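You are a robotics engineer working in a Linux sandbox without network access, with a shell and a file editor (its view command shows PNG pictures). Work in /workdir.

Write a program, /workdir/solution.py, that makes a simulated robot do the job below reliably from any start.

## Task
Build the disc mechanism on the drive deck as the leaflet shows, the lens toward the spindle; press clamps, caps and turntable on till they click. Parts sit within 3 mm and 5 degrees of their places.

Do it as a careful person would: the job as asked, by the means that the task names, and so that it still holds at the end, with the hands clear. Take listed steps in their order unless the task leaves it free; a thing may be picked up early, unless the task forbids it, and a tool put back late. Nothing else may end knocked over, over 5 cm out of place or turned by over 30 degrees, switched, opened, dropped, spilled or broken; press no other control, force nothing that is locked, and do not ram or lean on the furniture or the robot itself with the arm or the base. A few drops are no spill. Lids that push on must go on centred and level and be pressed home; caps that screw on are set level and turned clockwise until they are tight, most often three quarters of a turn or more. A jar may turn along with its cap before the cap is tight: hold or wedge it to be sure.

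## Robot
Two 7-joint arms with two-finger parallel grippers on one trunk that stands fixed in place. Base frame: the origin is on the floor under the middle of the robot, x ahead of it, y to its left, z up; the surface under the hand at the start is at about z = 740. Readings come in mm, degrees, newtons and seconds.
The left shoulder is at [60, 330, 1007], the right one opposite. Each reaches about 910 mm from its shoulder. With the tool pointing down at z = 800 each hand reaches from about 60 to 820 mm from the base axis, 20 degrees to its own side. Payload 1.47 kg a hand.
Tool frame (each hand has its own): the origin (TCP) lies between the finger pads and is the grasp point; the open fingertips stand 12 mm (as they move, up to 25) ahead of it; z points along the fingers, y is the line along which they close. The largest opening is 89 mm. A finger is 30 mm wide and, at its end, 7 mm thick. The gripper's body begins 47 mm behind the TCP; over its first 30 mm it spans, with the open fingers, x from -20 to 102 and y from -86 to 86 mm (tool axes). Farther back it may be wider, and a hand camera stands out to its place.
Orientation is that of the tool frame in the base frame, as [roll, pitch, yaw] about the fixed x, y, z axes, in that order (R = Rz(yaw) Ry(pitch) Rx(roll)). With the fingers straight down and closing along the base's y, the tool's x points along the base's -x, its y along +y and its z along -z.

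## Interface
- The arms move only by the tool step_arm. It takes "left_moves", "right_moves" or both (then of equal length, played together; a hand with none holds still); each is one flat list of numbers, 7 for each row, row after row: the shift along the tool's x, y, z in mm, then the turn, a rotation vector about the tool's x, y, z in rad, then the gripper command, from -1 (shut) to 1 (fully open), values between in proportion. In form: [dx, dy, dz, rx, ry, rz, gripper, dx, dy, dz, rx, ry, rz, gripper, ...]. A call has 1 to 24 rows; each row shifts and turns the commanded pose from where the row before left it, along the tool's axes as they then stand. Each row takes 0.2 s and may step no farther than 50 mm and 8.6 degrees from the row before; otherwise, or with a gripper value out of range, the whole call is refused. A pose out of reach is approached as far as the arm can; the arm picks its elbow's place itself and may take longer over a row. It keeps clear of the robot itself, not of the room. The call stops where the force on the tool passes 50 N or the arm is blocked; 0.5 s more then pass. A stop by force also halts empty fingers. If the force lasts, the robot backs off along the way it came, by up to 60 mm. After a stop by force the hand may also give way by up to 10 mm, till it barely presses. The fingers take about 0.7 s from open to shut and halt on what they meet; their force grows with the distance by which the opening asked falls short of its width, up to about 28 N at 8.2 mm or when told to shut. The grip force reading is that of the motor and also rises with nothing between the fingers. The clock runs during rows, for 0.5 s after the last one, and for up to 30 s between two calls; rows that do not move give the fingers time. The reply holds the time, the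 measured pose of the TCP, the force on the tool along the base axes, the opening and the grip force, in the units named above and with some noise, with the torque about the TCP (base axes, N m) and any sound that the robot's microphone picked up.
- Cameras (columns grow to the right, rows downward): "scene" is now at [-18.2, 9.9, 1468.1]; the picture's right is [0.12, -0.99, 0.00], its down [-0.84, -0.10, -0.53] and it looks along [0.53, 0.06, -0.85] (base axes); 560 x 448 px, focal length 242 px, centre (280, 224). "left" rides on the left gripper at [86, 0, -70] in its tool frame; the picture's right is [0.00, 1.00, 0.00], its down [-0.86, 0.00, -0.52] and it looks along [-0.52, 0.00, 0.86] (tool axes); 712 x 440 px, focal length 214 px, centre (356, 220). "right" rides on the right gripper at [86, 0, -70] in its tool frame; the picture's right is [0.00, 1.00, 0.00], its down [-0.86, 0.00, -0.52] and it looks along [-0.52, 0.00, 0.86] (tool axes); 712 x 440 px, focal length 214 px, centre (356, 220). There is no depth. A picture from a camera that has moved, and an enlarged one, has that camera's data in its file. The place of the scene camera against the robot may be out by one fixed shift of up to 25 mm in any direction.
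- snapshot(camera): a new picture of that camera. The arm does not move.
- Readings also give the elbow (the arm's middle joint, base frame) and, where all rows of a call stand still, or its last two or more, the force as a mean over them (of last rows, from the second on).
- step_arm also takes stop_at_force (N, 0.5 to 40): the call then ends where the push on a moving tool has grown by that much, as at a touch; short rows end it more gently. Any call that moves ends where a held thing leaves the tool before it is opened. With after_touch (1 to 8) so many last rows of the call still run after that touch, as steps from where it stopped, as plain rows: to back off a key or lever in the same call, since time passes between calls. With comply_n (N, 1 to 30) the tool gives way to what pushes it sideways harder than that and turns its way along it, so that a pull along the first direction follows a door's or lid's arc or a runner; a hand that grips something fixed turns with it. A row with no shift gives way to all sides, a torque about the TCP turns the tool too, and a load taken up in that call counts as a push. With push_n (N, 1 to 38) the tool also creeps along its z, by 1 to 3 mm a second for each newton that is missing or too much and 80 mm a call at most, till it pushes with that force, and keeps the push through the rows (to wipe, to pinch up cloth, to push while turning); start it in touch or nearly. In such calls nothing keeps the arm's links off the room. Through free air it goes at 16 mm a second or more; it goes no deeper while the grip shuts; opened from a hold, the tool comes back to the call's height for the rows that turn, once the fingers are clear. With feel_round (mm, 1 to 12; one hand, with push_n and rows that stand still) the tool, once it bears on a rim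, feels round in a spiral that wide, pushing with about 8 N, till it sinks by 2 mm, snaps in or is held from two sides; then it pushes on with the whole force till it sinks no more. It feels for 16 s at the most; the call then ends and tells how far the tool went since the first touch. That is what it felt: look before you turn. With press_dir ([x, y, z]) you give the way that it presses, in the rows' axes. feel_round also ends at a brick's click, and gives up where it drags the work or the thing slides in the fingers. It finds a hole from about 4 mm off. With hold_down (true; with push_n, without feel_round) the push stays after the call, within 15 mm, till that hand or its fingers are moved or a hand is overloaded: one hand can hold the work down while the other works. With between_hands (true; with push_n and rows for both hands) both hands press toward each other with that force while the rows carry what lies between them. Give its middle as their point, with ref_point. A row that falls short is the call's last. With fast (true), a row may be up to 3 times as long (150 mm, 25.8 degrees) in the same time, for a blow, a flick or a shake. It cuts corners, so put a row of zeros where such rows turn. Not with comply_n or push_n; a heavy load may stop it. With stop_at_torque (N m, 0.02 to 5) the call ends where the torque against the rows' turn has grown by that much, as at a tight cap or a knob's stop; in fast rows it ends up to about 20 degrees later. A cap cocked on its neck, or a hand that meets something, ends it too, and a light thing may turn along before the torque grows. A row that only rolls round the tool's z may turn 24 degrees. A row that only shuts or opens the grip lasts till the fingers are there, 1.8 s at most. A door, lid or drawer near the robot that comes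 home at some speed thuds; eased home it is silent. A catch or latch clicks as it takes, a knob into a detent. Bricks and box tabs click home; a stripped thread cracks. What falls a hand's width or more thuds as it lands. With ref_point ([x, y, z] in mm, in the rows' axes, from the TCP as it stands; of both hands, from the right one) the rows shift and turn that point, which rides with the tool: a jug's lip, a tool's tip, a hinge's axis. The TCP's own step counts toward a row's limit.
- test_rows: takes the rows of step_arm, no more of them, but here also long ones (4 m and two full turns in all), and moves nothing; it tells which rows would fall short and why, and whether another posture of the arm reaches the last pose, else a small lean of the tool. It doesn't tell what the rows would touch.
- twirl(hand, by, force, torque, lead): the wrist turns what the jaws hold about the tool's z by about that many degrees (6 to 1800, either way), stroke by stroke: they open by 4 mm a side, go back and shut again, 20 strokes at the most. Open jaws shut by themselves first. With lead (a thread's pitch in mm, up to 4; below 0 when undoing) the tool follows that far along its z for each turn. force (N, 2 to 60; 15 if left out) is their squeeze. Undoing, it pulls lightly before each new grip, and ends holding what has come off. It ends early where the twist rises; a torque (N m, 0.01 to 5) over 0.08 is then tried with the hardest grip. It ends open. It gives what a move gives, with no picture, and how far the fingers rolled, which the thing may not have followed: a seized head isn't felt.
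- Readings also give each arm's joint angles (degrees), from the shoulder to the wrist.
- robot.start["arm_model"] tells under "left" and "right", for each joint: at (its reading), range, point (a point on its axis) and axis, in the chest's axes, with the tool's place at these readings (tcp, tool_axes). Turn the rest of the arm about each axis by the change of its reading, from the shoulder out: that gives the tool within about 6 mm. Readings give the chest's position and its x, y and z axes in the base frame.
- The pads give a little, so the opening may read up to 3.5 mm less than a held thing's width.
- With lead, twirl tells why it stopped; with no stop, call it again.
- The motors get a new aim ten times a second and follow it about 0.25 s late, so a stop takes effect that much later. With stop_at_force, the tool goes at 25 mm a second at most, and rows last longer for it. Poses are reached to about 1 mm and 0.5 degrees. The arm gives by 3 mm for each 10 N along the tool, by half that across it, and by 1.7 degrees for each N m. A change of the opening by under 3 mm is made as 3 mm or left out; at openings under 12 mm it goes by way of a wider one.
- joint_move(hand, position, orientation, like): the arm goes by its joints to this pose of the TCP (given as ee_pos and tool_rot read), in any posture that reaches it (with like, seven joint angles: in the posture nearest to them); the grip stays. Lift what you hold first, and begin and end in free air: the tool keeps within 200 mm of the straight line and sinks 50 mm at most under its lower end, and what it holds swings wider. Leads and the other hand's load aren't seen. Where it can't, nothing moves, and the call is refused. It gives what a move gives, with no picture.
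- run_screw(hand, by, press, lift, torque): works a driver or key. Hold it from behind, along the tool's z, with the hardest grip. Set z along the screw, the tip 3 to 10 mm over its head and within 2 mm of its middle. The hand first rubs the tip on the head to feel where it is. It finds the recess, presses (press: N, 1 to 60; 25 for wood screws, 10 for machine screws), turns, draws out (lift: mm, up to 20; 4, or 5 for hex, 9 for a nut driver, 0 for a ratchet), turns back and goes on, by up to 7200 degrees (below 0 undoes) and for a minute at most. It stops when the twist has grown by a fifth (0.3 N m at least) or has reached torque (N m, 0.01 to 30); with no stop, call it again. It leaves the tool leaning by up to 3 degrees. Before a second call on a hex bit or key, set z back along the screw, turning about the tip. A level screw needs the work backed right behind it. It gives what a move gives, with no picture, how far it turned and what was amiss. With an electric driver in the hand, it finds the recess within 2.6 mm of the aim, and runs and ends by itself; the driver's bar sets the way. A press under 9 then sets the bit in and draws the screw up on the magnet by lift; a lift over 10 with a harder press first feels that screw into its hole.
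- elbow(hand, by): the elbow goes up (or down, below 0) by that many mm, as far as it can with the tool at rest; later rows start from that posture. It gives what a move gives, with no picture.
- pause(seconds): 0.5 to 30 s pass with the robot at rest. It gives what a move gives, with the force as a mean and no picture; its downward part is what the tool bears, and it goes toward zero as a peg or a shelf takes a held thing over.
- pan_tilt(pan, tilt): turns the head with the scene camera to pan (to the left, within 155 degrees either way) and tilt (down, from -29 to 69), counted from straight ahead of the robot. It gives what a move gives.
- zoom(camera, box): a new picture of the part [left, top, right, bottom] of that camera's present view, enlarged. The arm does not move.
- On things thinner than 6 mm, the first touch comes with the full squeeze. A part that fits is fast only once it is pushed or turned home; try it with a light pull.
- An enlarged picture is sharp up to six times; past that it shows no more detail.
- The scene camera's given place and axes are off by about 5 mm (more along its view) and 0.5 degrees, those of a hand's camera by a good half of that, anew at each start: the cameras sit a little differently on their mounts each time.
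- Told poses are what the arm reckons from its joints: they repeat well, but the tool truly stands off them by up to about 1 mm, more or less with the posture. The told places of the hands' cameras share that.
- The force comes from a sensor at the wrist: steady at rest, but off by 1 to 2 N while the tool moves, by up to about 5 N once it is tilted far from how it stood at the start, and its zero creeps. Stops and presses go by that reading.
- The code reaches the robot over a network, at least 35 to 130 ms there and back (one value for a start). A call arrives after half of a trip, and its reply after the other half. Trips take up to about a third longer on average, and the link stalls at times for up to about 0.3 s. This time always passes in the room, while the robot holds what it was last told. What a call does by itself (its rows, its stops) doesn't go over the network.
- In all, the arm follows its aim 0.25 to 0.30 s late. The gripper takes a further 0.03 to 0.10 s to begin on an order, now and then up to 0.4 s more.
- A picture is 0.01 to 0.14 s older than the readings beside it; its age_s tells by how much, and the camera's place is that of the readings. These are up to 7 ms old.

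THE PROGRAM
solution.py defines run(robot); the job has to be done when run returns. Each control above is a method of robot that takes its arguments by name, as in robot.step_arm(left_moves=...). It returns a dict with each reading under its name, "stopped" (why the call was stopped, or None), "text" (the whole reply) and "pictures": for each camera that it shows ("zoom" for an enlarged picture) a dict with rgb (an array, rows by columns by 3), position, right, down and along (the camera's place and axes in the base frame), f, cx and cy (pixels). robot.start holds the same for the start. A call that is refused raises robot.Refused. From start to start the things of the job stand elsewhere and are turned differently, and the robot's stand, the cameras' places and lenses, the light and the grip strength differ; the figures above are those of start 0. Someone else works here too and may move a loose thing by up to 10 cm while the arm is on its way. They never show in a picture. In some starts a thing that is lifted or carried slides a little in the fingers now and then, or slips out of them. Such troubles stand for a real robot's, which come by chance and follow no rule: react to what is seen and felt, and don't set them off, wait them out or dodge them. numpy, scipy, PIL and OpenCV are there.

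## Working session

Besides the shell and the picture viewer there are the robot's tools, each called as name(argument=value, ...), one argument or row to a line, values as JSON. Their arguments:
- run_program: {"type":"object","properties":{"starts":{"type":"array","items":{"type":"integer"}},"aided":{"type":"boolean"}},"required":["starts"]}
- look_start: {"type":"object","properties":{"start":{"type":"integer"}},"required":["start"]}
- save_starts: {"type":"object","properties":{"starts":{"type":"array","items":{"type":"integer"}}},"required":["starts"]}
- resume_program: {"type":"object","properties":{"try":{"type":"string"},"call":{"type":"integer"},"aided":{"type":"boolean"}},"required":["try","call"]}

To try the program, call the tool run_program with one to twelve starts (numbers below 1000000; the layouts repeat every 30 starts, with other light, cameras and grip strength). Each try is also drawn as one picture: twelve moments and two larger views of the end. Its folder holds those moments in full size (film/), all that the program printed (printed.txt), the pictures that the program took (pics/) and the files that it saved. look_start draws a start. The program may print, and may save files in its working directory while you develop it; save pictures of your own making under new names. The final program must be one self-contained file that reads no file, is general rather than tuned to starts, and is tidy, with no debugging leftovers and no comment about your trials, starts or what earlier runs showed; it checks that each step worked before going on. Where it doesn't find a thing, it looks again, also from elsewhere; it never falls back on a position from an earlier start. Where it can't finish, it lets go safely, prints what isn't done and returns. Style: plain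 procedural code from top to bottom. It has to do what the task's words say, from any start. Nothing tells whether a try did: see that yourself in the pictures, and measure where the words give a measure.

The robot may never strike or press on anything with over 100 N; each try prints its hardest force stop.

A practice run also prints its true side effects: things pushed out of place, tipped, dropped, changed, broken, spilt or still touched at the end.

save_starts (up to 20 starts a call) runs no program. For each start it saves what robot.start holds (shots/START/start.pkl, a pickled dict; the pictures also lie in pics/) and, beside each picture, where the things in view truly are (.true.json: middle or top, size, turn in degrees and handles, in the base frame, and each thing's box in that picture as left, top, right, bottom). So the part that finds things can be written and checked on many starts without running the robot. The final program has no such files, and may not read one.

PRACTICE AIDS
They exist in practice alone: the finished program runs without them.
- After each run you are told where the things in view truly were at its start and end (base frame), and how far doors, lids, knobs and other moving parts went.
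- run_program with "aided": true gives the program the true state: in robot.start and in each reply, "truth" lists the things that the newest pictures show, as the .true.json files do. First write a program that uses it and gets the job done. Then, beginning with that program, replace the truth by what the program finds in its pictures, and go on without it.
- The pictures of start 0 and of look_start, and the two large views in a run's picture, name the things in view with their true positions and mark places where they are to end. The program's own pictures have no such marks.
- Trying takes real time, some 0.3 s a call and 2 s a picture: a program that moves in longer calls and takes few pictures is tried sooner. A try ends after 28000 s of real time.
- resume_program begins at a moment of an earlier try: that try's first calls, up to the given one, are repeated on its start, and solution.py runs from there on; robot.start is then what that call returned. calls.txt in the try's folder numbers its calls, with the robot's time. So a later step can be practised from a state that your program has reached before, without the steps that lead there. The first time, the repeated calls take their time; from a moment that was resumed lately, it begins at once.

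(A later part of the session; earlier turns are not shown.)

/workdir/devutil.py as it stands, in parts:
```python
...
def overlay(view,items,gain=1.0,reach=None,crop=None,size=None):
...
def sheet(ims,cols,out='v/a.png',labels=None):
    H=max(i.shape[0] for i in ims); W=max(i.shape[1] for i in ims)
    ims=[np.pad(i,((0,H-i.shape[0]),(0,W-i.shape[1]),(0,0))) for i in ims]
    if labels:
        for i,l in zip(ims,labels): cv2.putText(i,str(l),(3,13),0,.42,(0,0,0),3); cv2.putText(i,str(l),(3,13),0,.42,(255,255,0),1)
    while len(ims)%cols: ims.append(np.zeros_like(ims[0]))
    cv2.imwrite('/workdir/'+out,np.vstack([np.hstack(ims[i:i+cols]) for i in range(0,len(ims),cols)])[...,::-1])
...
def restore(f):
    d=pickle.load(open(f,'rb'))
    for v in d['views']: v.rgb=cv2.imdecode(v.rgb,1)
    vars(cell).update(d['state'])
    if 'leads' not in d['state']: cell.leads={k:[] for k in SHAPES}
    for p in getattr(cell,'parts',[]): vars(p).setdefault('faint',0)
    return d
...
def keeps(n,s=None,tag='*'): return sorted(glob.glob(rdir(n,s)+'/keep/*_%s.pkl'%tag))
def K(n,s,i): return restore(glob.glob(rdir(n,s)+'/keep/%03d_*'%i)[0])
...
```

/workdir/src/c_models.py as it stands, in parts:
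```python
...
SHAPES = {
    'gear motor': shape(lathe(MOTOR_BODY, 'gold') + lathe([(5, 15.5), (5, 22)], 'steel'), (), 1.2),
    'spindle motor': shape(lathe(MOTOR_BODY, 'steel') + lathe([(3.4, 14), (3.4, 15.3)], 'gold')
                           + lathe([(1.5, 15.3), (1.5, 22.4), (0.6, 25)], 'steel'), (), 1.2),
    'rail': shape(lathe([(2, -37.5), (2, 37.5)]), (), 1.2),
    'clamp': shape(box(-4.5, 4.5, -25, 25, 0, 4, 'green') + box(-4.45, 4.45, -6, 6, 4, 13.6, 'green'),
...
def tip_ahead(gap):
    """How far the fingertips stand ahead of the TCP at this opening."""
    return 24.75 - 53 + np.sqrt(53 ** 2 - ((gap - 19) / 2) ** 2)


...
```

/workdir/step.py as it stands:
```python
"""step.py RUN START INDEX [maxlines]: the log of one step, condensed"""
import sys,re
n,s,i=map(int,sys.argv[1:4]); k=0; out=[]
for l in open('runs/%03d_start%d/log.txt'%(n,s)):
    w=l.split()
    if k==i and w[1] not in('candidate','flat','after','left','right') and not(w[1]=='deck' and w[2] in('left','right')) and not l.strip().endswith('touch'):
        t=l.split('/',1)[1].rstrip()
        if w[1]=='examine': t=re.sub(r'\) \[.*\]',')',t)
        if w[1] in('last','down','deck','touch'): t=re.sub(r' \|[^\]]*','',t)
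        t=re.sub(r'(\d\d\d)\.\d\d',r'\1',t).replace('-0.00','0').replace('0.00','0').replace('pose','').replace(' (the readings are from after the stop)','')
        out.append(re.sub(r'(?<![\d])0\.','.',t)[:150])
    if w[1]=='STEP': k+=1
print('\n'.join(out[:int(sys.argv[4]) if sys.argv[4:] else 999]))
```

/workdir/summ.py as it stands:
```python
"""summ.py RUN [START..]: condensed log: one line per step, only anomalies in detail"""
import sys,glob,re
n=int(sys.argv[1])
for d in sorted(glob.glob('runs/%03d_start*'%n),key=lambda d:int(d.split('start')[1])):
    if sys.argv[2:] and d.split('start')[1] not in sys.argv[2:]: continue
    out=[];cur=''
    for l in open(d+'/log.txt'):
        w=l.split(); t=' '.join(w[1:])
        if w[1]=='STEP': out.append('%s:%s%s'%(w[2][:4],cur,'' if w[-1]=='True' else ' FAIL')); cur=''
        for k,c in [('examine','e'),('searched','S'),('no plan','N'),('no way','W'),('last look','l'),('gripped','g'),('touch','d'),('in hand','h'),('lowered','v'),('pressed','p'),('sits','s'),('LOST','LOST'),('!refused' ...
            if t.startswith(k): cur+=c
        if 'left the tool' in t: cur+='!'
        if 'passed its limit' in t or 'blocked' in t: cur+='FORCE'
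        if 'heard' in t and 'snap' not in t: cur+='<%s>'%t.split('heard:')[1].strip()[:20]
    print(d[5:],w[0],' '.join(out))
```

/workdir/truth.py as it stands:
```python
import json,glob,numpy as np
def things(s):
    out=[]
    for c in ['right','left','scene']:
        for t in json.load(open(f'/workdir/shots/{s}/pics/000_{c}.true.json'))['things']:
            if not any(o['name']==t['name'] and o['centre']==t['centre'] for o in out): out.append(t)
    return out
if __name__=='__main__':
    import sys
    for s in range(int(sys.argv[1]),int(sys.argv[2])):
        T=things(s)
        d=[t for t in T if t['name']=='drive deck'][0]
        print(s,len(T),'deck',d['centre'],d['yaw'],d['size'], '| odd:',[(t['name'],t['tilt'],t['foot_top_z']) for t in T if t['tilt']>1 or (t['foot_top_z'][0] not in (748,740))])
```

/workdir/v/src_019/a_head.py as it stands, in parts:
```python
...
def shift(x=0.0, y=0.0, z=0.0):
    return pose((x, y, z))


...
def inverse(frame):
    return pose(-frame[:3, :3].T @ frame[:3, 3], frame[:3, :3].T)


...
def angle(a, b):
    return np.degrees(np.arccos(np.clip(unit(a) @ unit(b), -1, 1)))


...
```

run_program(
  starts=[12,13,14,15,16,17,18,19,40,32],
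)

```text
start 12: the program ran to its end; ended at 911 s after 745 calls; force stops 0; side effects: none; picture: runs/020_start12/film.png
truly, at the start (base frame, mm): drive deck middle [403.0, 24.0, 777.0], turned 108.0 degrees; silver spindle motor middle [512.0, -331.0, 760.0], turned -152.0 degrees; gold gear motor middle [354.0, -272.0, 759.0], turned 139.0 degrees; gold gear motor middle [356.0, -200.0, 759.0], turned 95.0 degrees; large cream gear middle [403.0, 232.0, 755.0], turned -130.0 degrees; white gear middle [493.0, 333.0, 755.0], turned -155.0 degrees; orange gear middle [257.0, 312.0, 755.0], turned 154.0 degrees; small blue gear middle [345.0, 395.0, 755.0], turned 154.0 degrees; steel guide rail middle [427.0, -256.0, 750.0], turned 158.0 degrees; steel guide rail middle [559.0, -192.0, 757.0], turned -168.0 degrees; laser pickup middle [452.0, -316.0, 757.0], turned 17.0 degrees; red gear cap middle [265.0, 221.0, 754.0], turned -166.0 degrees; red gear cap middle [397.0, 458.0, 746.0], turned -77.0 degrees; green rail clamp middle [306.0, -191.0, 752.0], turned -157.0 degrees; green rail clamp middle [326.0, -333.0, 752.0], turned 52.0 degrees; black turntable middle [364.0, 340.0, 755.0], turned -117.0 degrees
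truly, at the end (base frame, mm): drive deck middle [403.0, 24.0, 777.0], turned 108.0 degrees; silver spindle motor middle [413.0, 29.0, 780.0], turned -34.0 degrees; gold gear motor middle [340.0, 95.0, 779.0], turned 98.0 degrees; gold gear motor middle [474.0, -45.0, 779.0], turned 114.0 degrees; large cream gear middle [419.0, -46.0, 791.0], turned -157.0 degrees; white gear middle [348.0, 71.0, 791.0], turned 148.0 degrees; orange gear middle [461.0, -29.0, 791.0], turned -69.0 degrees; small blue gear middle [386.0, -21.0, 791.0], turned 98.0 degrees; steel guide rail middle [374.0, 82.0, 780.0], turned 108.0 degrees; steel guide rail middle [412.0, 94.0, 780.0], turned -72.0 degrees; laser pickup middle [393.0, 87.0, 783.0], turned 108.0 degrees; red gear cap middle [420.0, -46.0, 805.0], turned 152.0 degrees; red gear cap middle [348.0, 71.0, 805.0], turned -134.0 degrees; green rail clamp middle [403.0, 56.0, 789.0], turned -72.0 degrees; green rail clamp middle [382.0, 121.0, 789.0], turned -71.0 degrees; black turntable middle [413.0, 29.0, 791.0], turned -174.0 degrees
The mechanism is built.

start 13: the program ran to its end; ended at 1392 s after 1120 calls; force stops 0; side effects: none; picture: runs/020_start13/film.png
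truly, at the start (base frame, mm): drive deck middle [545.0, -86.0, 777.0], turned 157.0 degrees; silver spindle motor middle [420.0, -281.0, 760.0], turned 169.0 degrees; gold gear motor middle [450.0, -337.0, 759.0], turned -50.0 degrees; gold gear motor middle [427.0, -237.0, 759.0], turned 103.0 degrees; large cream gear middle [596.0, 42.0, 755.0], turned 142.0 degrees; white gear middle [599.0, 179.0, 755.0], turned 69.0 degrees; orange gear middle [392.0, 193.0, 752.0], turned -163.0 degrees; small blue gear middle [477.0, 272.0, 755.0], turned -164.0 degrees; steel guide rail middle [357.0, -471.0, 750.0], turned 119.0 degrees; steel guide rail middle [547.0, -356.0, 750.0], turned 105.0 degrees; laser pickup middle [366.0, -210.0, 757.0], turned -126.0 degrees; red gear cap middle [447.0, 337.0, 746.0], turned 48.0 degrees; red gear cap middle [554.0, 132.0, 754.0], turned -112.0 degrees; green rail clamp middle [262.0, -403.0, 752.0], turned 136.0 degrees; green rail clamp middle [303.0, -157.0, 749.0], turned 165.0 degrees; black turntable middle [673.0, 168.0, 755.0], turned 125.0 degrees
truly, at the end (base frame, mm): drive deck middle [534.0, -81.0, 777.0], turned 159.0 degrees; silver spindle motor middle [536.0, -71.0, 780.0], turned 150.0 degrees; gold gear motor middle [440.0, -84.0, 779.0], turned -25.0 degrees; gold gear motor middle [633.0, -72.0, 779.0], turned 67.0 degrees; large cream gear middle [599.0, -114.0, 791.0], turned 137.0 degrees; white gear middle [463.0, -94.0, 791.0], turned 47.0 degrees; orange gear middle [612.0, -71.0, 791.0], turned 99.0 degrees; small blue gear middle [558.0, -124.0, 791.0], turned -141.0 degrees; steel guide rail middle [471.0, -67.0, 780.0], turned 159.0 degrees; steel guide rail middle [486.0, -30.0,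 780.0], turned -21.0 degrees; laser pickup middle [478.0, -49.0, 783.0], turned 158.0 degrees; red gear cap middle [463.0, -94.0, 805.0], turned -2.0 degrees; red gear cap middle [599.0, -114.0, 805.0], turned -136.0 degrees; green rail clamp middle [510.0, -61.0, 789.0], turned -21.0 degrees; green rail clamp middle [447.0, -36.0, 789.0], turned -21.0 degrees; black turntable middle [536.0, -71.0, 791.0], turned 59.0 degrees
The mechanism is built.

start 14: the program ran to its end; ended at 1133 s after 867 calls; force stops 0; side effects: none; picture: runs/020_start14/film.png
truly, at the start (base frame, mm): drive deck middle [493.0, 68.0, 777.0], turned 168.0 degrees; silver spindle motor middle [543.0, -211.0, 760.0], turned -131.0 degrees; gold gear motor middle [609.0, -441.0, 755.0], turned 160.0 degrees; gold gear motor middle [443.0, -215.0, 759.0], turned -163.0 degrees; large cream gear middle [538.0, 350.0, 752.0], turned 42.0 degrees; white gear middle [391.0, 301.0, 755.0], turned -113.0 degrees; orange gear middle [648.0, 250.0, 755.0], turned 139.0 degrees; small blue gear middle [373.0, 205.0, 753.0], turned -154.0 degrees; steel guide rail middle [581.0, -328.0, 750.0], turned 100.0 degrees; steel guide rail middle [636.0, -235.0, 750.0], turned -115.0 degrees; laser pickup middle [507.0, -401.0, 757.0], turned 112.0 degrees; red gear cap middle [415.0, 251.0, 754.0], turned 89.0 degrees; red gear cap middle [605.0, 216.0, 754.0], turned 180.0 degrees; green rail clamp middle [546.0, -266.0, 752.0], turned 19.0 degrees; green rail clamp middle [419.0, -336.0, 752.0], turned 139.0 degrees; black turntable middle [429.0, 198.0, 755.0], turned 24.0 degrees
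truly, at the end (base frame, mm): drive deck middle [494.0, 68.0, 777.0], turned 168.0 degrees; silver spindle motor middle [494.0, 78.0, 780.0], turned -142.0 degrees; gold gear motor middle [590.0, 93.0, 779.0], turned 100.0 degrees; gold gear motor middle [400.0, 50.0, 779.0], turned -40.0 degrees; large cream gear middle [562.0, 46.0, 791.0], turned 0.0 degrees; white gear middle [425.0, 44.0, 791.0], turned -141.0 degrees; orange gear middle [569.0, 90.0, 791.0], turned 142.0 degrees; small blue gear middle [524.0, 30.0, 791.0], turned 145.0 degrees; steel guide rail middle [438.0, 111.0, 780.0], turned 168.0 degrees; steel guide rail middle [429.0, 72.0, 780.0], turned -12.0 degrees; laser pickup middle [434.0, 92.0, 783.0], turned 168.0 degrees; red gear cap middle [563.0, 46.0, 805.0], turned 62.0 degrees; red gear cap middle [425.0, 44.0, 805.0], turned 153.0 degrees; green rail clamp middle [400.0, 99.0, 789.0], turned 168.0 degrees; green rail clamp middle [467.0, 84.0, 789.0], turned 167.0 degrees; black turntable middle [494.0, 78.0, 791.0], turned 6.0 degrees
The mechanism is built.

start 15: the program ran to its end; ended at 578 s after 332 calls; force stops 0; side effects: none; picture: runs/020_start15/film.png
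truly, at the start (base frame, mm): drive deck middle [583.0, -28.0, 777.0], turned 16.0 degrees; silver spindle motor middle [316.0, 67.0, 756.0], turned -1.0 degrees; gold gear motor middle [627.0, -348.0, 755.0], turned 14.0 degrees; gold gear motor middle [564.0, -243.0, 759.0], turned 47.0 degrees; large cream gear middle [418.0, -87.0, 755.0], turned 63.0 degrees; white gear middle [292.0, 299.0, 755.0], turned 14.0 degrees; orange gear middle [384.0, 441.0, 747.0], turned -82.0 degrees; small blue gear middle [496.0, 231.0, 755.0], turned 5.0 degrees; steel guide rail middle [620.0, -178.0, 750.0], turned 165.0 degrees; steel guide rail middle [722.0, -245.0, 750.0], turned -104.0 degrees; laser pickup middle [636.0, -279.0, 757.0], turned -168.0 degrees; red gear cap middle [471.0, 351.0, 754.0], turned -170.0 degrees; red gear cap middle [490.0, 399.0, 754.0], turned -63.0 degrees; green rail clamp middle [490.0, -220.0, 752.0], turned 69.0 degrees; green rail clamp middle [431.0, -266.0, 752.0], turned -108.0 degrees; black turntable middle [316.0, 184.0, 755.0], turned -160.0 degrees
truly, at the end (base frame, mm): drive deck middle [583.0, -28.0, 777.0], turned 16.0 degrees; silver spindle motor middle [588.0, -37.0, 780.0], turned -105.0 degrees; gold gear motor middle [656.0, 33.0, 779.0], turned -91.0 degrees; gold gear motor middle [510.0, -95.0, 779.0], turned 63.0 degrees; large cream gear middle [418.0, -87.0, 755.0], turned 63.0 degrees; white gear middle [292.0, 299.0, 755.0], turned 14.0 degrees; orange gear middle [384.0, 441.0, 747.0], turned -82.0 degrees; small blue gear middle [496.0, 231.0, 755.0], turned 5.0 degrees; steel guide rail middle [638.0, 9.0, 770.0], turned 16.0 degrees; laser pickup middle [636.0, -279.0, 757.0], turned -168.0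 degrees; red gear cap middle [471.0, 351.0, 754.0], turned -170.0 degrees; red gear cap middle [490.0, 399.0, 754.0], turned -63.0 degrees; green rail clamp middle [490.0, -220.0, 752.0], turned 69.0 degrees; green rail clamp middle [431.0, -266.0, 752.0], turned -108.0 degrees; black turntable middle [316.0, 184.0, 755.0], turned -160.0 degrees
Not fitted: rail, rail, clamp, clamp, pickup, cream gear, orange gear, white gear, blue gear, cap, cap, turntable

start 16: the program ran to its end; ended at 835 s after 685 calls; force stops 0; side effects: none; picture: runs/020_start16/film.png
truly, at the start (base frame, mm): drive deck middle [424.0, -32.0, 777.0], turned -156.0 degrees; silver spindle motor middle [379.0, -399.0, 760.0], turned -57.0 degrees; gold gear motor middle [426.0, -263.0, 759.0], turned -178.0 degrees; gold gear motor middle [515.0, -257.0, 759.0], turned 102.0 degrees; large cream gear middle [528.0, 255.0, 755.0], turned -153.0 degrees; white gear middle [284.0, 261.0, 755.0], turned -4.0 degrees; orange gear middle [419.0, 395.0, 747.0], turned -19.0 degrees; small blue gear middle [343.0, 346.0, 747.0], turned 24.0 degrees; steel guide rail middle [535.0, -450.0, 742.0], turned -134.0 degrees; steel guide rail middle [660.0, -256.0, 750.0], turned 124.0 degrees; laser pickup middle [594.0, -361.0, 757.0], turned 85.0 degrees; red gear cap middle [342.0, 114.0, 754.0], turned 112.0 degrees; red gear cap middle [338.0, 301.0, 754.0], turned 178.0 degrees; green rail clamp middle [554.0, -151.0, 752.0], turned -79.0 degrees; green rail clamp middle [441.0, -422.0, 752.0], turned 83.0 degrees; black turntable middle [424.0, 144.0, 755.0], turned 162.0 degrees
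truly, at the end (base frame, mm): drive deck middle [425.0, -32.0, 777.0], turned -156.0 degrees; silver spindle motor middle [419.0, -24.0, 780.0], turned -17.0 degrees; gold gear motor middle [487.0, 45.0, 779.0], turned -95.0 degrees; gold gear motor middle [361.0, -102.0, 779.0], turned 81.0 degrees; large cream gear middle [493.0, -9.0, 791.0], turned -174.0 degrees; white gear middle [384.0, -93.0, 791.0], turned -35.0 degrees; orange gear middle [472.0, 30.0, 791.0], turned 9.0 degrees; small blue gear middle [472.0, -45.0, 791.0], turned -88.0 degrees; steel guide rail middle [354.0, -31.0, 780.0], turned -156.0 degrees; steel guide rail middle [370.0, -68.0, 780.0], turned 24.0 degrees; laser pickup middle [362.0, -49.0, 783.0], turned -155.0 degrees; red gear cap middle [493.0, -9.0, 805.0], turned 122.0 degrees; red gear cap middle [384.0, -92.0, 805.0], turned 105.0 degrees; green rail clamp middle [331.0, -63.0, 789.0], turned -156.0 degrees; green rail clamp middle [393.0, -35.0, 789.0], turned -156.0 degrees; black turntable middle [419.0, -24.0, 791.0], turned -159.0 degrees
The mechanism is built.

start 17: the program ran to its end; ended at 1439 s after 1096 calls; force stops 0; side effects: none; picture: runs/020_start17/film.png
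truly, at the start (base frame, mm): drive deck middle [584.0, -41.0, 777.0], turned -168.0 degrees; silver spindle motor middle [489.0, -228.0, 760.0], turned 34.0 degrees; gold gear motor middle [463.0, -324.0, 759.0], turned 61.0 degrees; gold gear motor middle [584.0, -291.0, 759.0], turned -164.0 degrees; large cream gear middle [578.0, 160.0, 755.0], turned -171.0 degrees; white gear middle [436.0, 312.0, 755.0], turned -115.0 degrees; orange gear middle [433.0, 238.0, 755.0], turned 61.0 degrees; small blue gear middle [587.0, 395.0, 747.0], turned -3.0 degrees; steel guide rail middle [638.0, -210.0, 756.0], turned -72.0 degrees; steel guide rail middle [696.0, -307.0, 750.0], turned -153.0 degrees; laser pickup middle [558.0, -216.0, 757.0], turned -172.0 degrees; red gear cap middle [588.0, 259.0, 754.0], turned 107.0 degrees; red gear cap middle [552.0, 266.0, 754.0], turned -158.0 degrees; green rail clamp middle [466.0, -420.0, 752.0], turned 138.0 degrees; green rail clamp middle [436.0, -171.0, 752.0], turned 170.0 degrees; black turntable middle [657.0, 286.0, 755.0], turned -45.0 degrees
truly, at the end (base frame, mm): drive deck middle [583.0, -46.0, 777.0], turned -166.0 degrees; silver spindle motor middle [579.0, -36.0, 780.0], turned 34.0 degrees; gold gear motor middle [508.0, -103.0, 779.0], turned 42.0 degrees; gold gear motor middle [658.0, 19.0, 779.0], turned -135.0 degrees; large cream gear middle [655.0, -35.0, 791.0], turned 172.0 degrees; white gear middle [532.0, -97.0, 791.0], turned -116.0 degrees; orange gear middle [641.0, 7.0, 791.0], turned 104.0 degrees; small blue gear middle [627.0, -66.0, 791.0], turned 41.0 degrees; steel guide rail middle [514.0, -32.0, 780.0], turned -166.0 degrees; steel guide rail middle [524.0, -71.0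, 780.0], turned 14.0 degrees; laser pickup middle [519.0, -52.0, 783.0], turned -166.0 degrees; red gear cap middle [655.0, -35.0, 805.0], turned 90.0 degrees; red gear cap middle [532.0, -97.0, 805.0], turned 155.0 degrees; green rail clamp middle [552.0, -43.0, 789.0], turned -164.0 degrees; green rail clamp middle [486.0, -59.0, 789.0], turned -168.0 degrees; black turntable middle [579.0, -36.0, 791.0], turned -59.0 degrees
The mechanism is built.

start 18: the program ran to its end; ended at 2210 s after 1127 calls; force stops 0; side effects: none; picture: runs/020_start18/film.png
truly, at the start (base frame, mm): drive deck middle [569.0, -58.0, 777.0], turned 79.0 degrees; silver spindle motor middle [462.0, -352.0, 760.0], turned -153.0 degrees; gold gear motor middle [468.0, -438.0, 752.0], turned 167.0 degrees; gold gear motor middle [409.0, -329.0, 759.0], turned 26.0 degrees; large cream gear middle [677.0, 122.0, 755.0], turned -99.0 degrees; white gear middle [568.0, 129.0, 755.0], turned 85.0 degrees; orange gear middle [496.0, 238.0, 755.0], turned -73.0 degrees; small blue gear middle [542.0, 378.0, 747.0], turned -25.0 degrees; steel guide rail middle [596.0, -372.0, 750.0], turned -68.0 degrees; steel guide rail middle [714.0, -235.0, 750.0], turned -126.0 degrees; laser pickup middle [520.0, -436.0, 756.0], turned 12.0 degrees; red gear cap middle [787.0, 211.0, 754.0], turned -119.0 degrees; red gear cap middle [524.0, 330.0, 754.0], turned 78.0 degrees; green rail clamp middle [652.0, -186.0, 752.0], turned 179.0 degrees; green rail clamp middle [549.0, -348.0, 752.0], turned 170.0 degrees; black turntable middle [632.0, 190.0, 755.0], turned -114.0 degrees
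truly, at the end (base frame, mm): drive deck middle [569.0, -58.0, 777.0], turned 79.0 degrees; silver spindle motor middle [580.0, -57.0, 780.0], turned -72.0 degrees; gold gear motor middle [548.0, 35.0, 779.0], turned 56.0 degrees; gold gear motor middle [597.0, -153.0, 779.0], turned 106.0 degrees; large cream gear middle [677.0, 122.0, 755.0], turned -99.0 degrees; white gear middle [568.0, 129.0, 755.0], turned 85.0 degrees; orange gear middle [496.0, 238.0, 755.0], turned -73.0 degrees; small blue gear middle [542.0, 378.0, 747.0], turned -25.0 degrees; steel guide rail middle [571.0, 7.0, 780.0], turned -101.0 degrees; laser pickup middle [466.0, -506.0, 749.0], turned 15.0 degrees; red gear cap middle [787.0, 211.0, 754.0], turned -119.0 degrees; red gear cap middle [524.0, 330.0, 754.0], turned 78.0 degrees; green rail clamp middle [585.0, -30.0, 789.0], turned -100.0 degrees; green rail clamp middle [597.0, 37.0, 789.0], turned -100.0 degrees; black turntable middle [632.0, 190.0, 755.0], turned -114.0 degrees
Not fitted: pickup, cream gear, orange gear, white gear, blue gear, cap, cap, turntable

start 19: the program ran to its end; ended at 849 s after 736 calls; force stops 0; side effects: none; picture: runs/020_start19/film.png
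truly, at the start (base frame, mm): drive deck middle [463.0, -85.0, 777.0], turned 83.0 degrees; silver spindle motor middle [483.0, -336.0, 760.0], turned 153.0 degrees; gold gear motor middle [359.0, -418.0, 759.0], turned 178.0 degrees; gold gear motor middle [463.0, -246.0, 759.0], turned 36.0 degrees; large cream gear middle [367.0, 144.0, 755.0], turned -151.0 degrees; white gear middle [583.0, 251.0, 755.0], turned 61.0 degrees; orange gear middle [423.0, 341.0, 747.0], turned -116.0 degrees; small blue gear middle [575.0, 87.0, 755.0], turned -164.0 degrees; steel guide rail middle [511.0, -441.0, 750.0], turned 131.0 degrees; steel guide rail middle [609.0, -362.0, 750.0], turned -11.0 degrees; laser pickup middle [385.0, -477.0, 757.0], turned -43.0 degrees; red gear cap middle [369.0, 239.0, 754.0], turned -121.0 degrees; red gear cap middle [567.0, 317.0, 746.0], turned -36.0 degrees; green rail clamp middle [399.0, -302.0, 752.0], turned -140.0 degrees; green rail clamp middle [351.0, -365.0, 752.0], turned -4.0 degrees; black turntable middle [435.0, 74.0, 755.0], turned 87.0 degrees
truly, at the end (base frame, mm): drive deck middle [463.0, -85.0, 777.0], turned 82.0 degrees; silver spindle motor middle [474.0, -85.0, 780.0], turned -128.0 degrees; gold gear motor middle [437.0, 5.0, 779.0], turned -85.0 degrees; gold gear motor middle [496.0, -179.0, 779.0], turned 32.0 degrees; large cream gear middle [447.0, -156.0, 791.0], turned 172.0 degrees; white gear middle [433.0, -19.0, 791.0], turned -6.0 degrees; orange gear middle [492.0, -158.0, 791.0], turned 163.0 degrees; small blue gear middle [427.0, -119.0, 791.0], turned 174.0 degrees; steel guide rail middle [461.0, -21.0, 780.0], turned 82.0 degrees; laser pickup middle [481.0, -23.0, 783.0],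 turned 83.0 degrees; red gear cap middle [447.0, -156.0, 805.0], turned -159.0 degrees; red gear cap middle [434.0, -19.0, 805.0], turned -70.0 degrees; green rail clamp middle [486.0, 10.0, 789.0], turned -97.0 degrees; green rail clamp middle [477.0, -57.0, 789.0], turned -97.0 degrees; black turntable middle [474.0, -85.0, 791.0], turned 33.0 degrees
The mechanism is built.

start 40: the program ran to its end; ended at 1168 s after 889 calls; force stops 0; side effects: none; picture: runs/020_start40/film.png
truly, at the start (base frame, mm): drive deck middle [466.0, -49.0, 777.0], turned 49.0 degrees; silver spindle motor middle [419.0, -273.0, 760.0], turned 73.0 degrees; gold gear motor middle [369.0, -267.0, 759.0], turned 116.0 degrees; gold gear motor middle [335.0, -339.0, 759.0], turned 156.0 degrees; large cream gear middle [506.0, 267.0, 755.0], turned 156.0 degrees; white gear middle [562.0, 387.0, 747.0], turned 108.0 degrees; orange gear middle [562.0, 187.0, 755.0], turned -128.0 degrees; small blue gear middle [397.0, 314.0, 755.0], turned -175.0 degrees; steel guide rail middle [344.0, -391.0, 750.0], turned 13.0 degrees; steel guide rail middle [653.0, -35.0, 742.0], turned -96.0 degrees; laser pickup middle [468.0, -373.0, 757.0], turned -39.0 degrees; red gear cap middle [617.0, 282.0, 754.0], turned -145.0 degrees; red gear cap middle [511.0, 372.0, 746.0], turned 178.0 degrees; green rail clamp middle [285.0, -232.0, 744.0], turned -11.0 degrees; green rail clamp middle [310.0, -78.0, 751.0], turned 173.0 degrees; black turntable middle [392.0, 245.0, 755.0], turned 64.0 degrees
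truly, at the end (base frame, mm): drive deck middle [465.0, -49.0, 777.0], turned 49.0 degrees; silver spindle motor middle [474.0, -54.0, 780.0], turned 109.0 degrees; gold gear motor middle [441.0, -144.0, 779.0], turned 74.0 degrees; gold gear motor middle [494.0, 42.0, 779.0], turned 174.0 degrees; large cream gear middle [412.0, -98.0, 791.0], turned 115.0 degrees; white gear middle [477.0, 23.0, 791.0], turned 75.0 degrees; orange gear middle [448.0, -125.0, 791.0], turned 131.0 degrees; small blue gear middle [417.0, -57.0, 791.0], turned 99.0 degrees; steel guide rail middle [499.0, 6.0, 780.0], turned 49.0 degrees; steel guide rail middle [529.0, -20.0, 780.0], turned 49.0 degrees; laser pickup middle [514.0, -6.0, 783.0], turned 49.0 degrees; red gear cap middle [412.0, -98.0, 805.0], turned 159.0 degrees; red gear cap middle [477.0, 23.0, 805.0], turned 137.0 degrees; green rail clamp middle [537.0, 19.0, 789.0], turned -131.0 degrees; green rail clamp middle [492.0, -33.0, 789.0], turned -132.0 degrees; black turntable middle [474.0, -54.0, 791.0], turned -37.0 degrees
The mechanism is built.

start 32: the program ran to its end; ended at 2520 s after 783 calls; force stops 0; side effects: none; picture: runs/020_start32/film.png
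truly, at the start (base frame, mm): drive deck middle [577.0, 49.0, 777.0], turned 100.0 degrees; silver spindle motor middle [501.0, -205.0, 760.0], turned -129.0 degrees; gold gear motor middle [489.0, -380.0, 755.0], turned 143.0 degrees; gold gear motor middle [453.0, -254.0, 759.0], turned 21.0 degrees; large cream gear middle [463.0, 199.0, 755.0], turned 155.0 degrees; white gear middle [312.0, 36.0, 753.0], turned -161.0 degrees; orange gear middle [338.0, 370.0, 755.0], turned -142.0 degrees; small blue gear middle [311.0, 265.0, 755.0], turned -152.0 degrees; steel guide rail middle [526.0, -140.0, 750.0], turned 46.0 degrees; steel guide rail middle [655.0, -258.0, 750.0], turned 78.0 degrees; laser pickup middle [406.0, -189.0, 757.0], turned -70.0 degrees; red gear cap middle [502.0, 373.0, 754.0], turned -144.0 degrees; red gear cap middle [322.0, 184.0, 754.0], turned 156.0 degrees; green rail clamp middle [431.0, -326.0, 752.0], turned -98.0 degrees; green rail clamp middle [572.0, -295.0, 752.0], turned -6.0 degrees; black turntable middle [431.0, 397.0, 753.0], turned 51.0 degrees
truly, at the end (base frame, mm): drive deck middle [577.0, 49.0, 777.0], turned 100.0 degrees; silver spindle motor middle [587.0, 53.0, 780.0], turned -44.0 degrees; gold gear motor middle [524.0, 128.0, 779.0], turned 118.0 degrees; gold gear motor middle [637.0, -29.0, 779.0], turned 31.0 degrees; large cream gear middle [463.0, 199.0, 755.0], turned 155.0 degrees; white gear middle [312.0, 36.0, 753.0], turned -161.0 degrees; orange gear middle [338.0, 370.0, 755.0], turned -142.0 degrees; small blue gear middle [311.0, 265.0, 755.0], turned -152.0 degrees; steel guide rail middle [556.0, 110.0, 780.0], turned 100.0 degrees; steel guide rail middle [690.0, 59.0, 742.0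], turned 98.0 degrees; laser pickup middle [406.0, -189.0, 757.0], turned -70.0 degrees; red gear cap middle [502.0, 373.0, 754.0], turned -144.0 degrees; red gear cap middle [322.0, 184.0, 754.0], turned 156.0 degrees; green rail clamp middle [431.0, -326.0, 752.0], turned -98.0 degrees; green rail clamp middle [572.0, -295.0, 752.0], turned -6.0 degrees; black turntable middle [431.0, 397.0, 753.0], turned 51.0 degrees
Not fitted: rail, clamp, clamp, pickup, cream gear, orange gear, white gear, blue gear, cap, cap, turntable
```

```bash
cd /workdir && export OMP_NUM_THREADS=1 OPENBLAS_NUM_THREADS=1; cp -r src v/src_020
python3 summ.py 20 | sed 's/\b[a-z]*:elghvs\b/./g' | cut -c1-500; python3 step.py 20 15 3 70 | cut -c1-190
```

```text
020_start12 1402/c743/k110 . . . rail:eelghvse . clam:elgdelghvp clam:elgRdelghvp pick:elghvhvs . . . . cap:elghvpp cap:elghvpp turn:elghvpp
020_start13 2156/c1118/k148 . . spin:eeSelghvs rail:eelgdelghvh!e rail:elghvselgh!eeNelghdelghvh!LOSTelghdeelg!WLOSTeNelgdelghdelghvse clam:elgdelgRdelghvp clam:elgRRRdelgdelghvp . . . . . cap:elghvpp cap:elghv turn:elghvp
020_start14 1764/c865/k130 . . . rail:elghvse rail:eeSeeSeeSeeSeeSeeSeeSelghvs clam:eleeSelgdelghvp clam:elgdelgdelghvp . crea:eeSelghvs . . . cap:elghvp cap:elghvpp turn:elghvpp
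020_start15 967/c331/k51 . . . rail:elghvseNeNeNeNeNeNeNeNeNeNeNeNeNeNeN FAIL
020_start16 1202/c683/k108 . . . rail:elghvse . clam:elgdelghvp clam:elgdelghvp . . . . . cap:elghvp cap:elghvp turn:elghvpp
020_start17 2717/c1094/k129 . . . . rail:eelghdelg!WLOSTeSelghvhvse clam:elgdelghvhvppep clam:eelgdelghvppeplghvppeplghvppep . . . . . cap:elghvp cap:elghvpp turn:elghvpp
020_start18 3180/c1126/k240 . gear:elgRdelghvs . rail:eelg!WLOSTeNeNeNelghvs rail:eelgelghvse clam:elgdelghvp clam:elgdelghvp pick:eeSeeSeeSSeeSeeSeeSSeeSeeSeeSSeeSeeSeeSS FAIL
020_start19 1306/c734/k115 . . . rail:eelghvselghvs . clam:elgdelgdelghvp clam:elgdelghvp . . . . . cap:elghv cap:elghvp turn:elghvpp
020_start32 4227/c782/k156 . . . rail:elghvse rail:eelg!WLOSTeSeeSeSeSeSeeSeeSeeSeeSeeSeSeeSeSeeSS FAIL
020_start40 1834/c887/k138 . . . rail:elghvse rail:eeSelghvselghvs clam:elgdelgRdelghvp clam:elgdelghvp . crea:Selghvs oran:elghvhvs whit:elg!WLOSTeeSelghvs . cap:elghvpp cap:elghvpp turn:elghvp
c193/k31 examine rail 5.63 .48 1.00 ([722 -244 749] z[.24 .97 0] h75.7) 0
c193/k31 plan right 9.39 87 True ([722 -244 764] z[0 0 -1.00] h-14.1)
c197/k31 last look .87 [.15 .21 0]
c202/k32 down [.01 -.31 -.05] [.10 -.30 0]
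c203/k32 gripped 75.20 27.80 [-.80 -.30 2.20]
c209/k32 in hand [.27 .46] [-4.97 0 .18 | .01 0 -.01]
c211/k33 deck .60 [.06 -.25 -.42]
c216/k34 lowered [-.21 1.16 .70 | -.29 .20 .29] [.70 .30 2.30]
c221/k34 deck .64 [.06 -.17 -.41]
c221/k35 sits [.18] [4.85 1.36 .01 | 1.00 -3.59 2.80]
c230/k37 examine rail 6.44 .72 1.00 ([638 9.90 769] z[.96 .27 .01] h14.9) 1200
c230/k37 no plan
c236/k38 examine rail 6.68 .57 1.00 ([638 9.93 768] z[.96 .27 -.01] h-164.5) 1200
c236/k38 no plan
c246/k39 examine rail 6.84 .62 1.00 ([638 10.04 769] z[.96 .28 -.04] h-86.1) 1200
c246/k39 no plan
c252/k40 examine rail 6.58 .64 1.00 ([638 9.84 768] z[.96 .27 -.01] h-164.6) 1200
c252/k40 no plan
c258/k41 examine rail 6.83 .63 1.00 ([638 9.90 769] z[.96 .28 -.02] h176.7) 1200
c258/k41 no plan
c264/k42 examine rail 6.64 .61 1.00 ([638 9.97 769] z[.96 .27 -.01] h-164.6) 1200
c264/k42 no plan
c274/k43 examine rail 6.69 .58 1.00 ([638 9.93 768] z[.96 .28 -.03] h-164.2) 1200
c274/k43 no plan
c280/k44 examine rail 6.69 .59 1.00 ([638 10.05 768] z[.96 .27 -.02] h-164.4) 1200
c280/k44 no plan
c286/k45 examine rail 6.68 .59 1.00 ([638 10.12 768] z[.96 .27 -.01] h-164.4) 1200
c286/k45 no plan
c292/k46 examine rail 6.89 .65 1.00 ([638 10.08 768] z[-.96 -.28 .03] h-74.8) 1200
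c292/k46 no plan
c302/k47 examine rail 6.54 .64 1.00 ([638 10.05 768] z[.96 .28 -.02] h-164.3) 1200
c302/k47 no plan
c308/k48 examine rail 6.56 .61 1.00 ([638 9.98 768] z[.96 .28 -.04] h-164.1) 1200
c308/k48 no plan
c314/k49 examine rail 6.89 .63 1.00 ([638 10.10 768] z[.96 .27 -.02] h-81.1) 1200
c314/k49 no plan
c320/k50 examine rail 6.64 .60 1.00 ([638 10 769] z[.96 .28 -.04] h-164.1) 1200
c320/k50 no plan
c330/k51 examine rail 6.98 .56 1.00 ([638 9.86 769] z[.96 .28 -.02] h-76.0) 1200
c330/k51 no plan
c330/k51 STEP rail False
```

```bash
cd /workdir && export OMP_NUM_THREADS=1 OPENBLAS_NUM_THREADS=1 && for s in 12 13 14 16 17 18 19 32 40; do echo == $s; for i in 3 4; do python3 step.py 20 $s $i 200 | grep -E "gripped|in hand|sits|left the|LOST|STEP" | sed 's/^c[0-9]*\///; s/gripped \([0-9.]*\).*/G\1/; s/in hand/H/; s/.*the held thing.*/LEFT/; s/LOST.*/LOST/; s/ | [^]]*//' | tr '\n' ' ' | cut -c1-700; echo; done; done; cat > t21.py <<'EOF'
from devutil import *
ims=[];L=[]
for s in (15,12,14,32,17,19):
  n=0
  for f in keeps(20,s,'held'):
    d=restore(f)
    if d['kind']=='rail' and n<1:
        n+=1; ims+=[overlay(d['views'][0],[(SHAPES['rail'],d['frame'])],1.5)]; L.append((s,f[-12:-9]))
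sheet(ims,2,labels=L)
EOF
python3 t21.py
```

```text
== 12
k32 G75.20 k32 H [.50 .50] [-.09 0 .07] k35 sits [1.03] [-.38 1.15 0] k37 STEP rail True 

k40 G4.00 k40 H [.81 .81] [1.56 0 0] k43 sits [.85] [-.01 .02 0] k44 STEP rail True 

== 13
k34 G75.20 k36 G75.20 k36 H [.66 .68] [.59 0 -.45] k38 H [.42 .42] [-1.79 0 -.12] LEFT k42 STEP rail True 

k45 G75.20 k45 H [.38 .54] [6.01 0 -.08] k48 sits [.16] [1.99 -.81 0] k51 G4.00 k51 H [.20 .20] [.40 0 0] LEFT k55 G4.00 k55 H [.23 .23] [-.14 0 0] k58 G75.20 k58 H [.69 .77] [.21 0 -.39] k60 H [.11 .31] [3.80 0 4.22] LEFT k62 LOST k64 G4.00 k64 H [.26 .26] [-.61 0 0] k67 G75.20 LEFT k67 LOST k70 G12.80 k72 G4.00 k72 H [.16 .16] [-.32 0 0] k75 G75.20 k75 H [.30 .43] [-1.12 .17 7.92] k78 sits [.88] [-.85 .34 0] k80 STEP rail True 

== 14
k32 G75.10 k32 H [.61 .63] [2.04 -.03 -2.15] k35 sits [.90] [-1.03 .23 0] k37 STEP rail True 

k54 G4.10 k54 H [.93 .93] [-.66 0 0] k57 sits [.78] [.09 -.02 0] k58 STEP rail True 

== 16
k32 G75.20 k32 H [.77 .77] [.72 0 .11] k35 sits [.99] [1.08 .48 0] k37 STEP rail True 

k40 G4.20 k40 H [.67 .67] [-.59 0 0] k43 sits [.86] [.07 .03 0] k44 STEP rail True 

== 17
k32 G75.20 k32 H [.25 .47] [-3.54 0 .03] k35 sits [.78] [.36 .08 0] k36 STEP rail True 

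k39 G4.10 k39 H [.08 .08] [-.99 0 0] k42 G75.20 LEFT k42 LOST k46 G75.20 k46 H [.45 .49] [1.50 0 -2.72] k48 H [.28 .33] [-1.80 0 3.95] k51 sits [.81] [3.37 .72 0] k53 STEP rail True 

== 18
k34 G75.10 LEFT k34 LOST k39 G4.10 k39 H [.41 .41] [-2.78 0 0] k42 sits [.78] [.07 .40 0] k43 STEP rail True 

k46 G0 k48 G75.10 k48 H [.34 .47] [-1.39 .22 7.78] k51 sits [.95] [.10 .54 0] k53 STEP rail True 

== 19
k32 G75.20 k32 H [.54 .54] [1.19 0 .18] k35 sits [1.02] [.12 .94 0] k38 G4.00 k38 H [.40 .40] [1.51 0 0] k41 sits [.87] [.03 .23 0] k42 STEP rail True 

k45 G4.00 k45 H [.75 .75] [.70 0 0] k48 sits [.97] [-.05 -.42 0] k49 STEP rail True 

== 32
k32 G75.20 k32 H [.52 .52] [.11 0 .12] k35 sits [.93] [.20 -1.11 0] k37 STEP rail True 

k40 G74.90 LEFT k40 LOST k156 STEP rail False 

== 40
k32 G75.20 k32 H [.77 .77] [.52 0 .10] k35 sits [.95] [.35 .41 0] k37 STEP rail True 

k47 G75.20 k47 H [.39 .45] [5.82 0 -.34] k50 sits [.08] [1.49 1.74 0] k53 G4.00 k53 H [.68 .68] [-.50 0 0] k56 sits [.99] [-.42 -.49 0] k57 STEP rail True 
```

View /workdir/v/a.png

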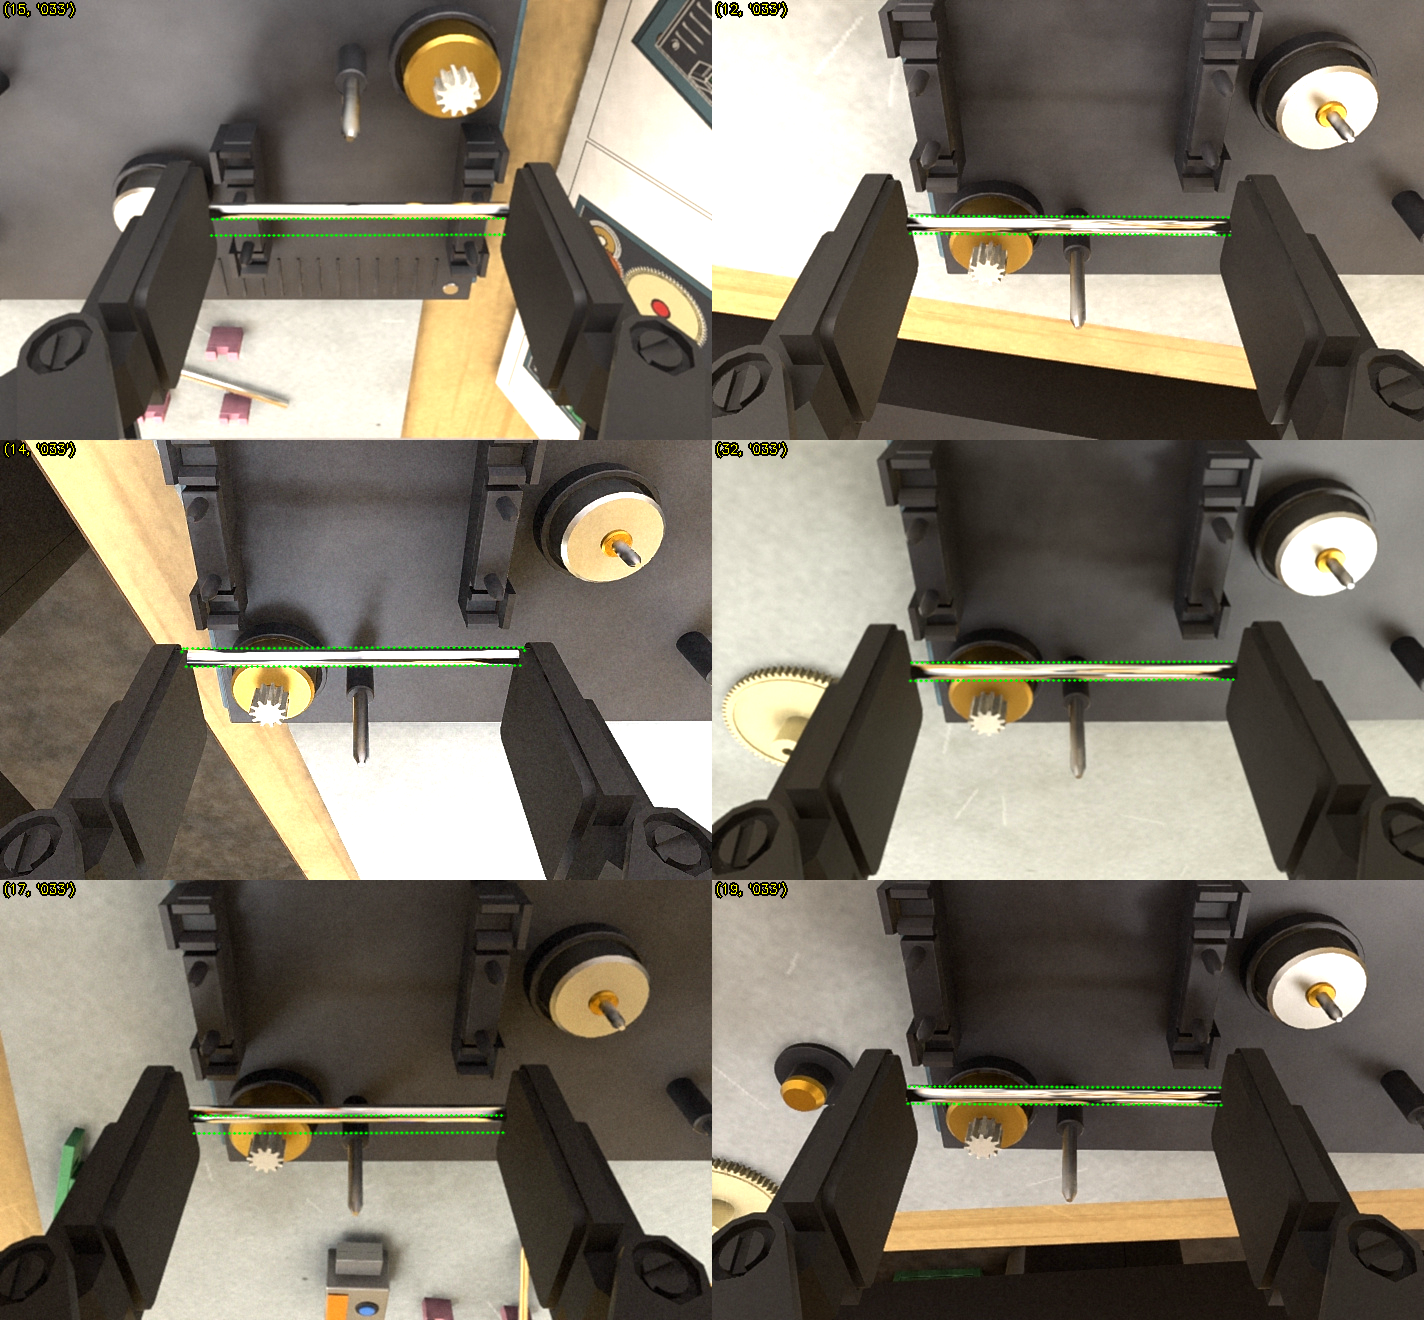

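```bash
cd /workdir && export OMP_NUM_THREADS=1 OPENBLAS_NUM_THREADS=1 && cat > t22.py <<'EOF'
from devutil import *
import re
np.set_printoptions(precision=1,suppress=True)
for run in map(int,sys.argv[1:]):
  for dd in sorted(glob.glob('runs/%03d_*'%run)):
    s=int(dd.split('start')[1]); L=open(dd+'/log.txt').read().splitlines()
    for i,l in enumerate(L):
        m=re.search(r'/k(\d+) gripped (\S+) \S+ \[(.*)\]',l)
        if not m: continue
        d=K(run,s,int(m[1]))
        if d.get('kind')!='rail': continue
        fr=d['frame']; h=d['views'][0].hand; tool=d['views'][0].tool@shift(z=30); g=inverse(tool)@fr
        w=75 if abs(g[1,2])>.7 else 4
        dn=[x for x in L[i-3:i] if ' down ' in x][-1].split('[')[1].split()[2]
        out='?'
        for x in L[i+1:i+14]:
            if 'left the tool' in x: out='LOST '+x.split()[3]+' +%d'%(int(x.split()[2])-int(l.split('/')[1][1:])); break
            if 'lowered' in x or ' touch [' in x: out='ok'; break
            if 'examine' in x: break
        print(run,s,'k'+m[1],h[0],'w%d'%w,'gap',m[2],'x%.0f depth %.1f'%(g[0,3],tip_ahead(w)-g[2,3]),'z%.0f'%fr[2,3],'tilt%.0f'%angle(tool[:3,2],-Z),'dn',dn,'Fz',m[3].split()[2],out)
EOF
python3 t22.py 20
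```

```text
20 12 k32 r w75 gap 75.20 x0 depth 1.8 z750 tilt0 dn 0.05 Fz 2.70 ok
20 12 k40 r w4 gap 4.00 x-1 depth 5.2 z756 tilt10 dn 0.43 Fz 0.50 ok
20 13 k34 r w75 gap 75.20 x-0 depth 1.3 z750 tilt0 dn -0.23 Fz 0.10 ok
20 13 k36 r w75 gap 75.20 x-0 depth 1.3 z750 tilt0 dn 0.25 Fz 4.30 ok
20 13 k45 r w75 gap 75.20 x0 depth 1.7 z750 tilt0 dn -0.35 Fz 5.40 ok
20 13 k51 l w4 gap 4.00 x-0 depth 5.2 z784 tilt14 dn 0.29 Fz 0.40 LOST joint_move +7
20 13 k55 r w4 gap 4.00 x-1 depth 1.2 z750 tilt0 dn 1.19 Fz 2.70 ok
20 13 k58 l w75 gap 75.20 x0 depth 2.1 z750 tilt0 dn 0.25 Fz 2.90 ok
20 13 k64 r w4 gap 4.00 x-1 depth 4.8 z779 tilt10 dn 0.13 Fz 0.00 ok
20 13 k67 r w75 gap 75.20 x1 depth 1.2 z750 tilt4 dn -0.15 Fz 2.80 LOST joint_move +3
20 13 k72 l w4 gap 4.00 x-0 depth 1.2 z750 tilt0 dn 0.58 Fz 6.00 ok
20 13 k75 l w75 gap 75.20 x-0 depth 1.6 z750 tilt0 dn -0.65 Fz 2.80 ok
20 14 k32 r w75 gap 75.10 x12 depth 1.6 z750 tilt0 dn 0.65 Fz 0.30 ok
20 14 k54 r w4 gap 4.10 x-0 depth 1.5 z750 tilt0 dn 0.79 Fz 5.00 ok
20 15 k32 r w75 gap 75.20 x-0 depth 0.4 z750 tilt0 dn -0.05 Fz 2.20 ok
20 16 k32 r w75 gap 75.20 x0 depth 1.2 z750 tilt0 dn 0.35 Fz 2.60 ok
20 16 k40 r w4 gap 4.20 x1 depth 1.2 z742 tilt0 dn 1.09 Fz 6.70 ok
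20 17 k32 r w75 gap 75.20 x0 depth 1.6 z750 tilt0 dn 0.55 Fz 1.30 ok
20 17 k39 r w4 gap 4.10 x-0 depth 1.3 z756 tilt15 dn 0.27 Fz -0.40 ok
20 17 k42 l w75 gap 75.20 x0 depth 1.9 z750 tilt0 dn 0.35 Fz 1.70 LOST joint_move +3
20 17 k46 l w75 gap 75.20 x8 depth 1.3 z750 tilt0 dn -0.05 Fz 1.90 ok
20 18 k34 r w75 gap 75.10 x-1 depth 1.9 z750 tilt0 dn 0.45 Fz 0.00 LOST joint_move +3
20 18 k39 l w4 gap 4.10 x-1 depth 1.5 z778 tilt24 dn 0.15 Fz 0.30 ok
20 18 k46 r w75 gap 0.00 x-11 depth 1.8 z750 tilt21 dn -0.49 Fz 12.90 ?
20 18 k48 r w75 gap 75.10 x1 depth 1.4 z750 tilt0 dn -0.25 Fz 3.50 ok
20 19 k32 r w75 gap 75.20 x0 depth 1.7 z750 tilt0 dn -0.65 Fz 3.30 ok
20 19 k38 l w4 gap 4.00 x-0 depth 4.7 z780 tilt8 dn 0.10 Fz 0.30 ok
20 19 k45 r w4 gap 4.00 x-1 depth 0.8 z750 tilt0 dn 0.48 Fz 5.90 ok
20 32 k32 r w75 gap 75.20 x-0 depth 2.3 z750 tilt0 dn -0.05 Fz 2.30 ok
20 32 k40 r w75 gap 74.90 x-8 depth 2.1 z750 tilt12 dn -0.18 Fz 4.40 LOST joint_move +3
20 40 k32 r w75 gap 75.20 x0 depth 1.2 z750 tilt0 dn -0.45 Fz 1.90 ok
20 40 k47 r w75 gap 75.20 x7 depth 1.5 z742 tilt0 dn -0.25 Fz 0.40 ok
20 40 k53 r w4 gap 4.00 x0 depth 4.8 z783 tilt13 dn 0.05 Fz 0.70 ok
```

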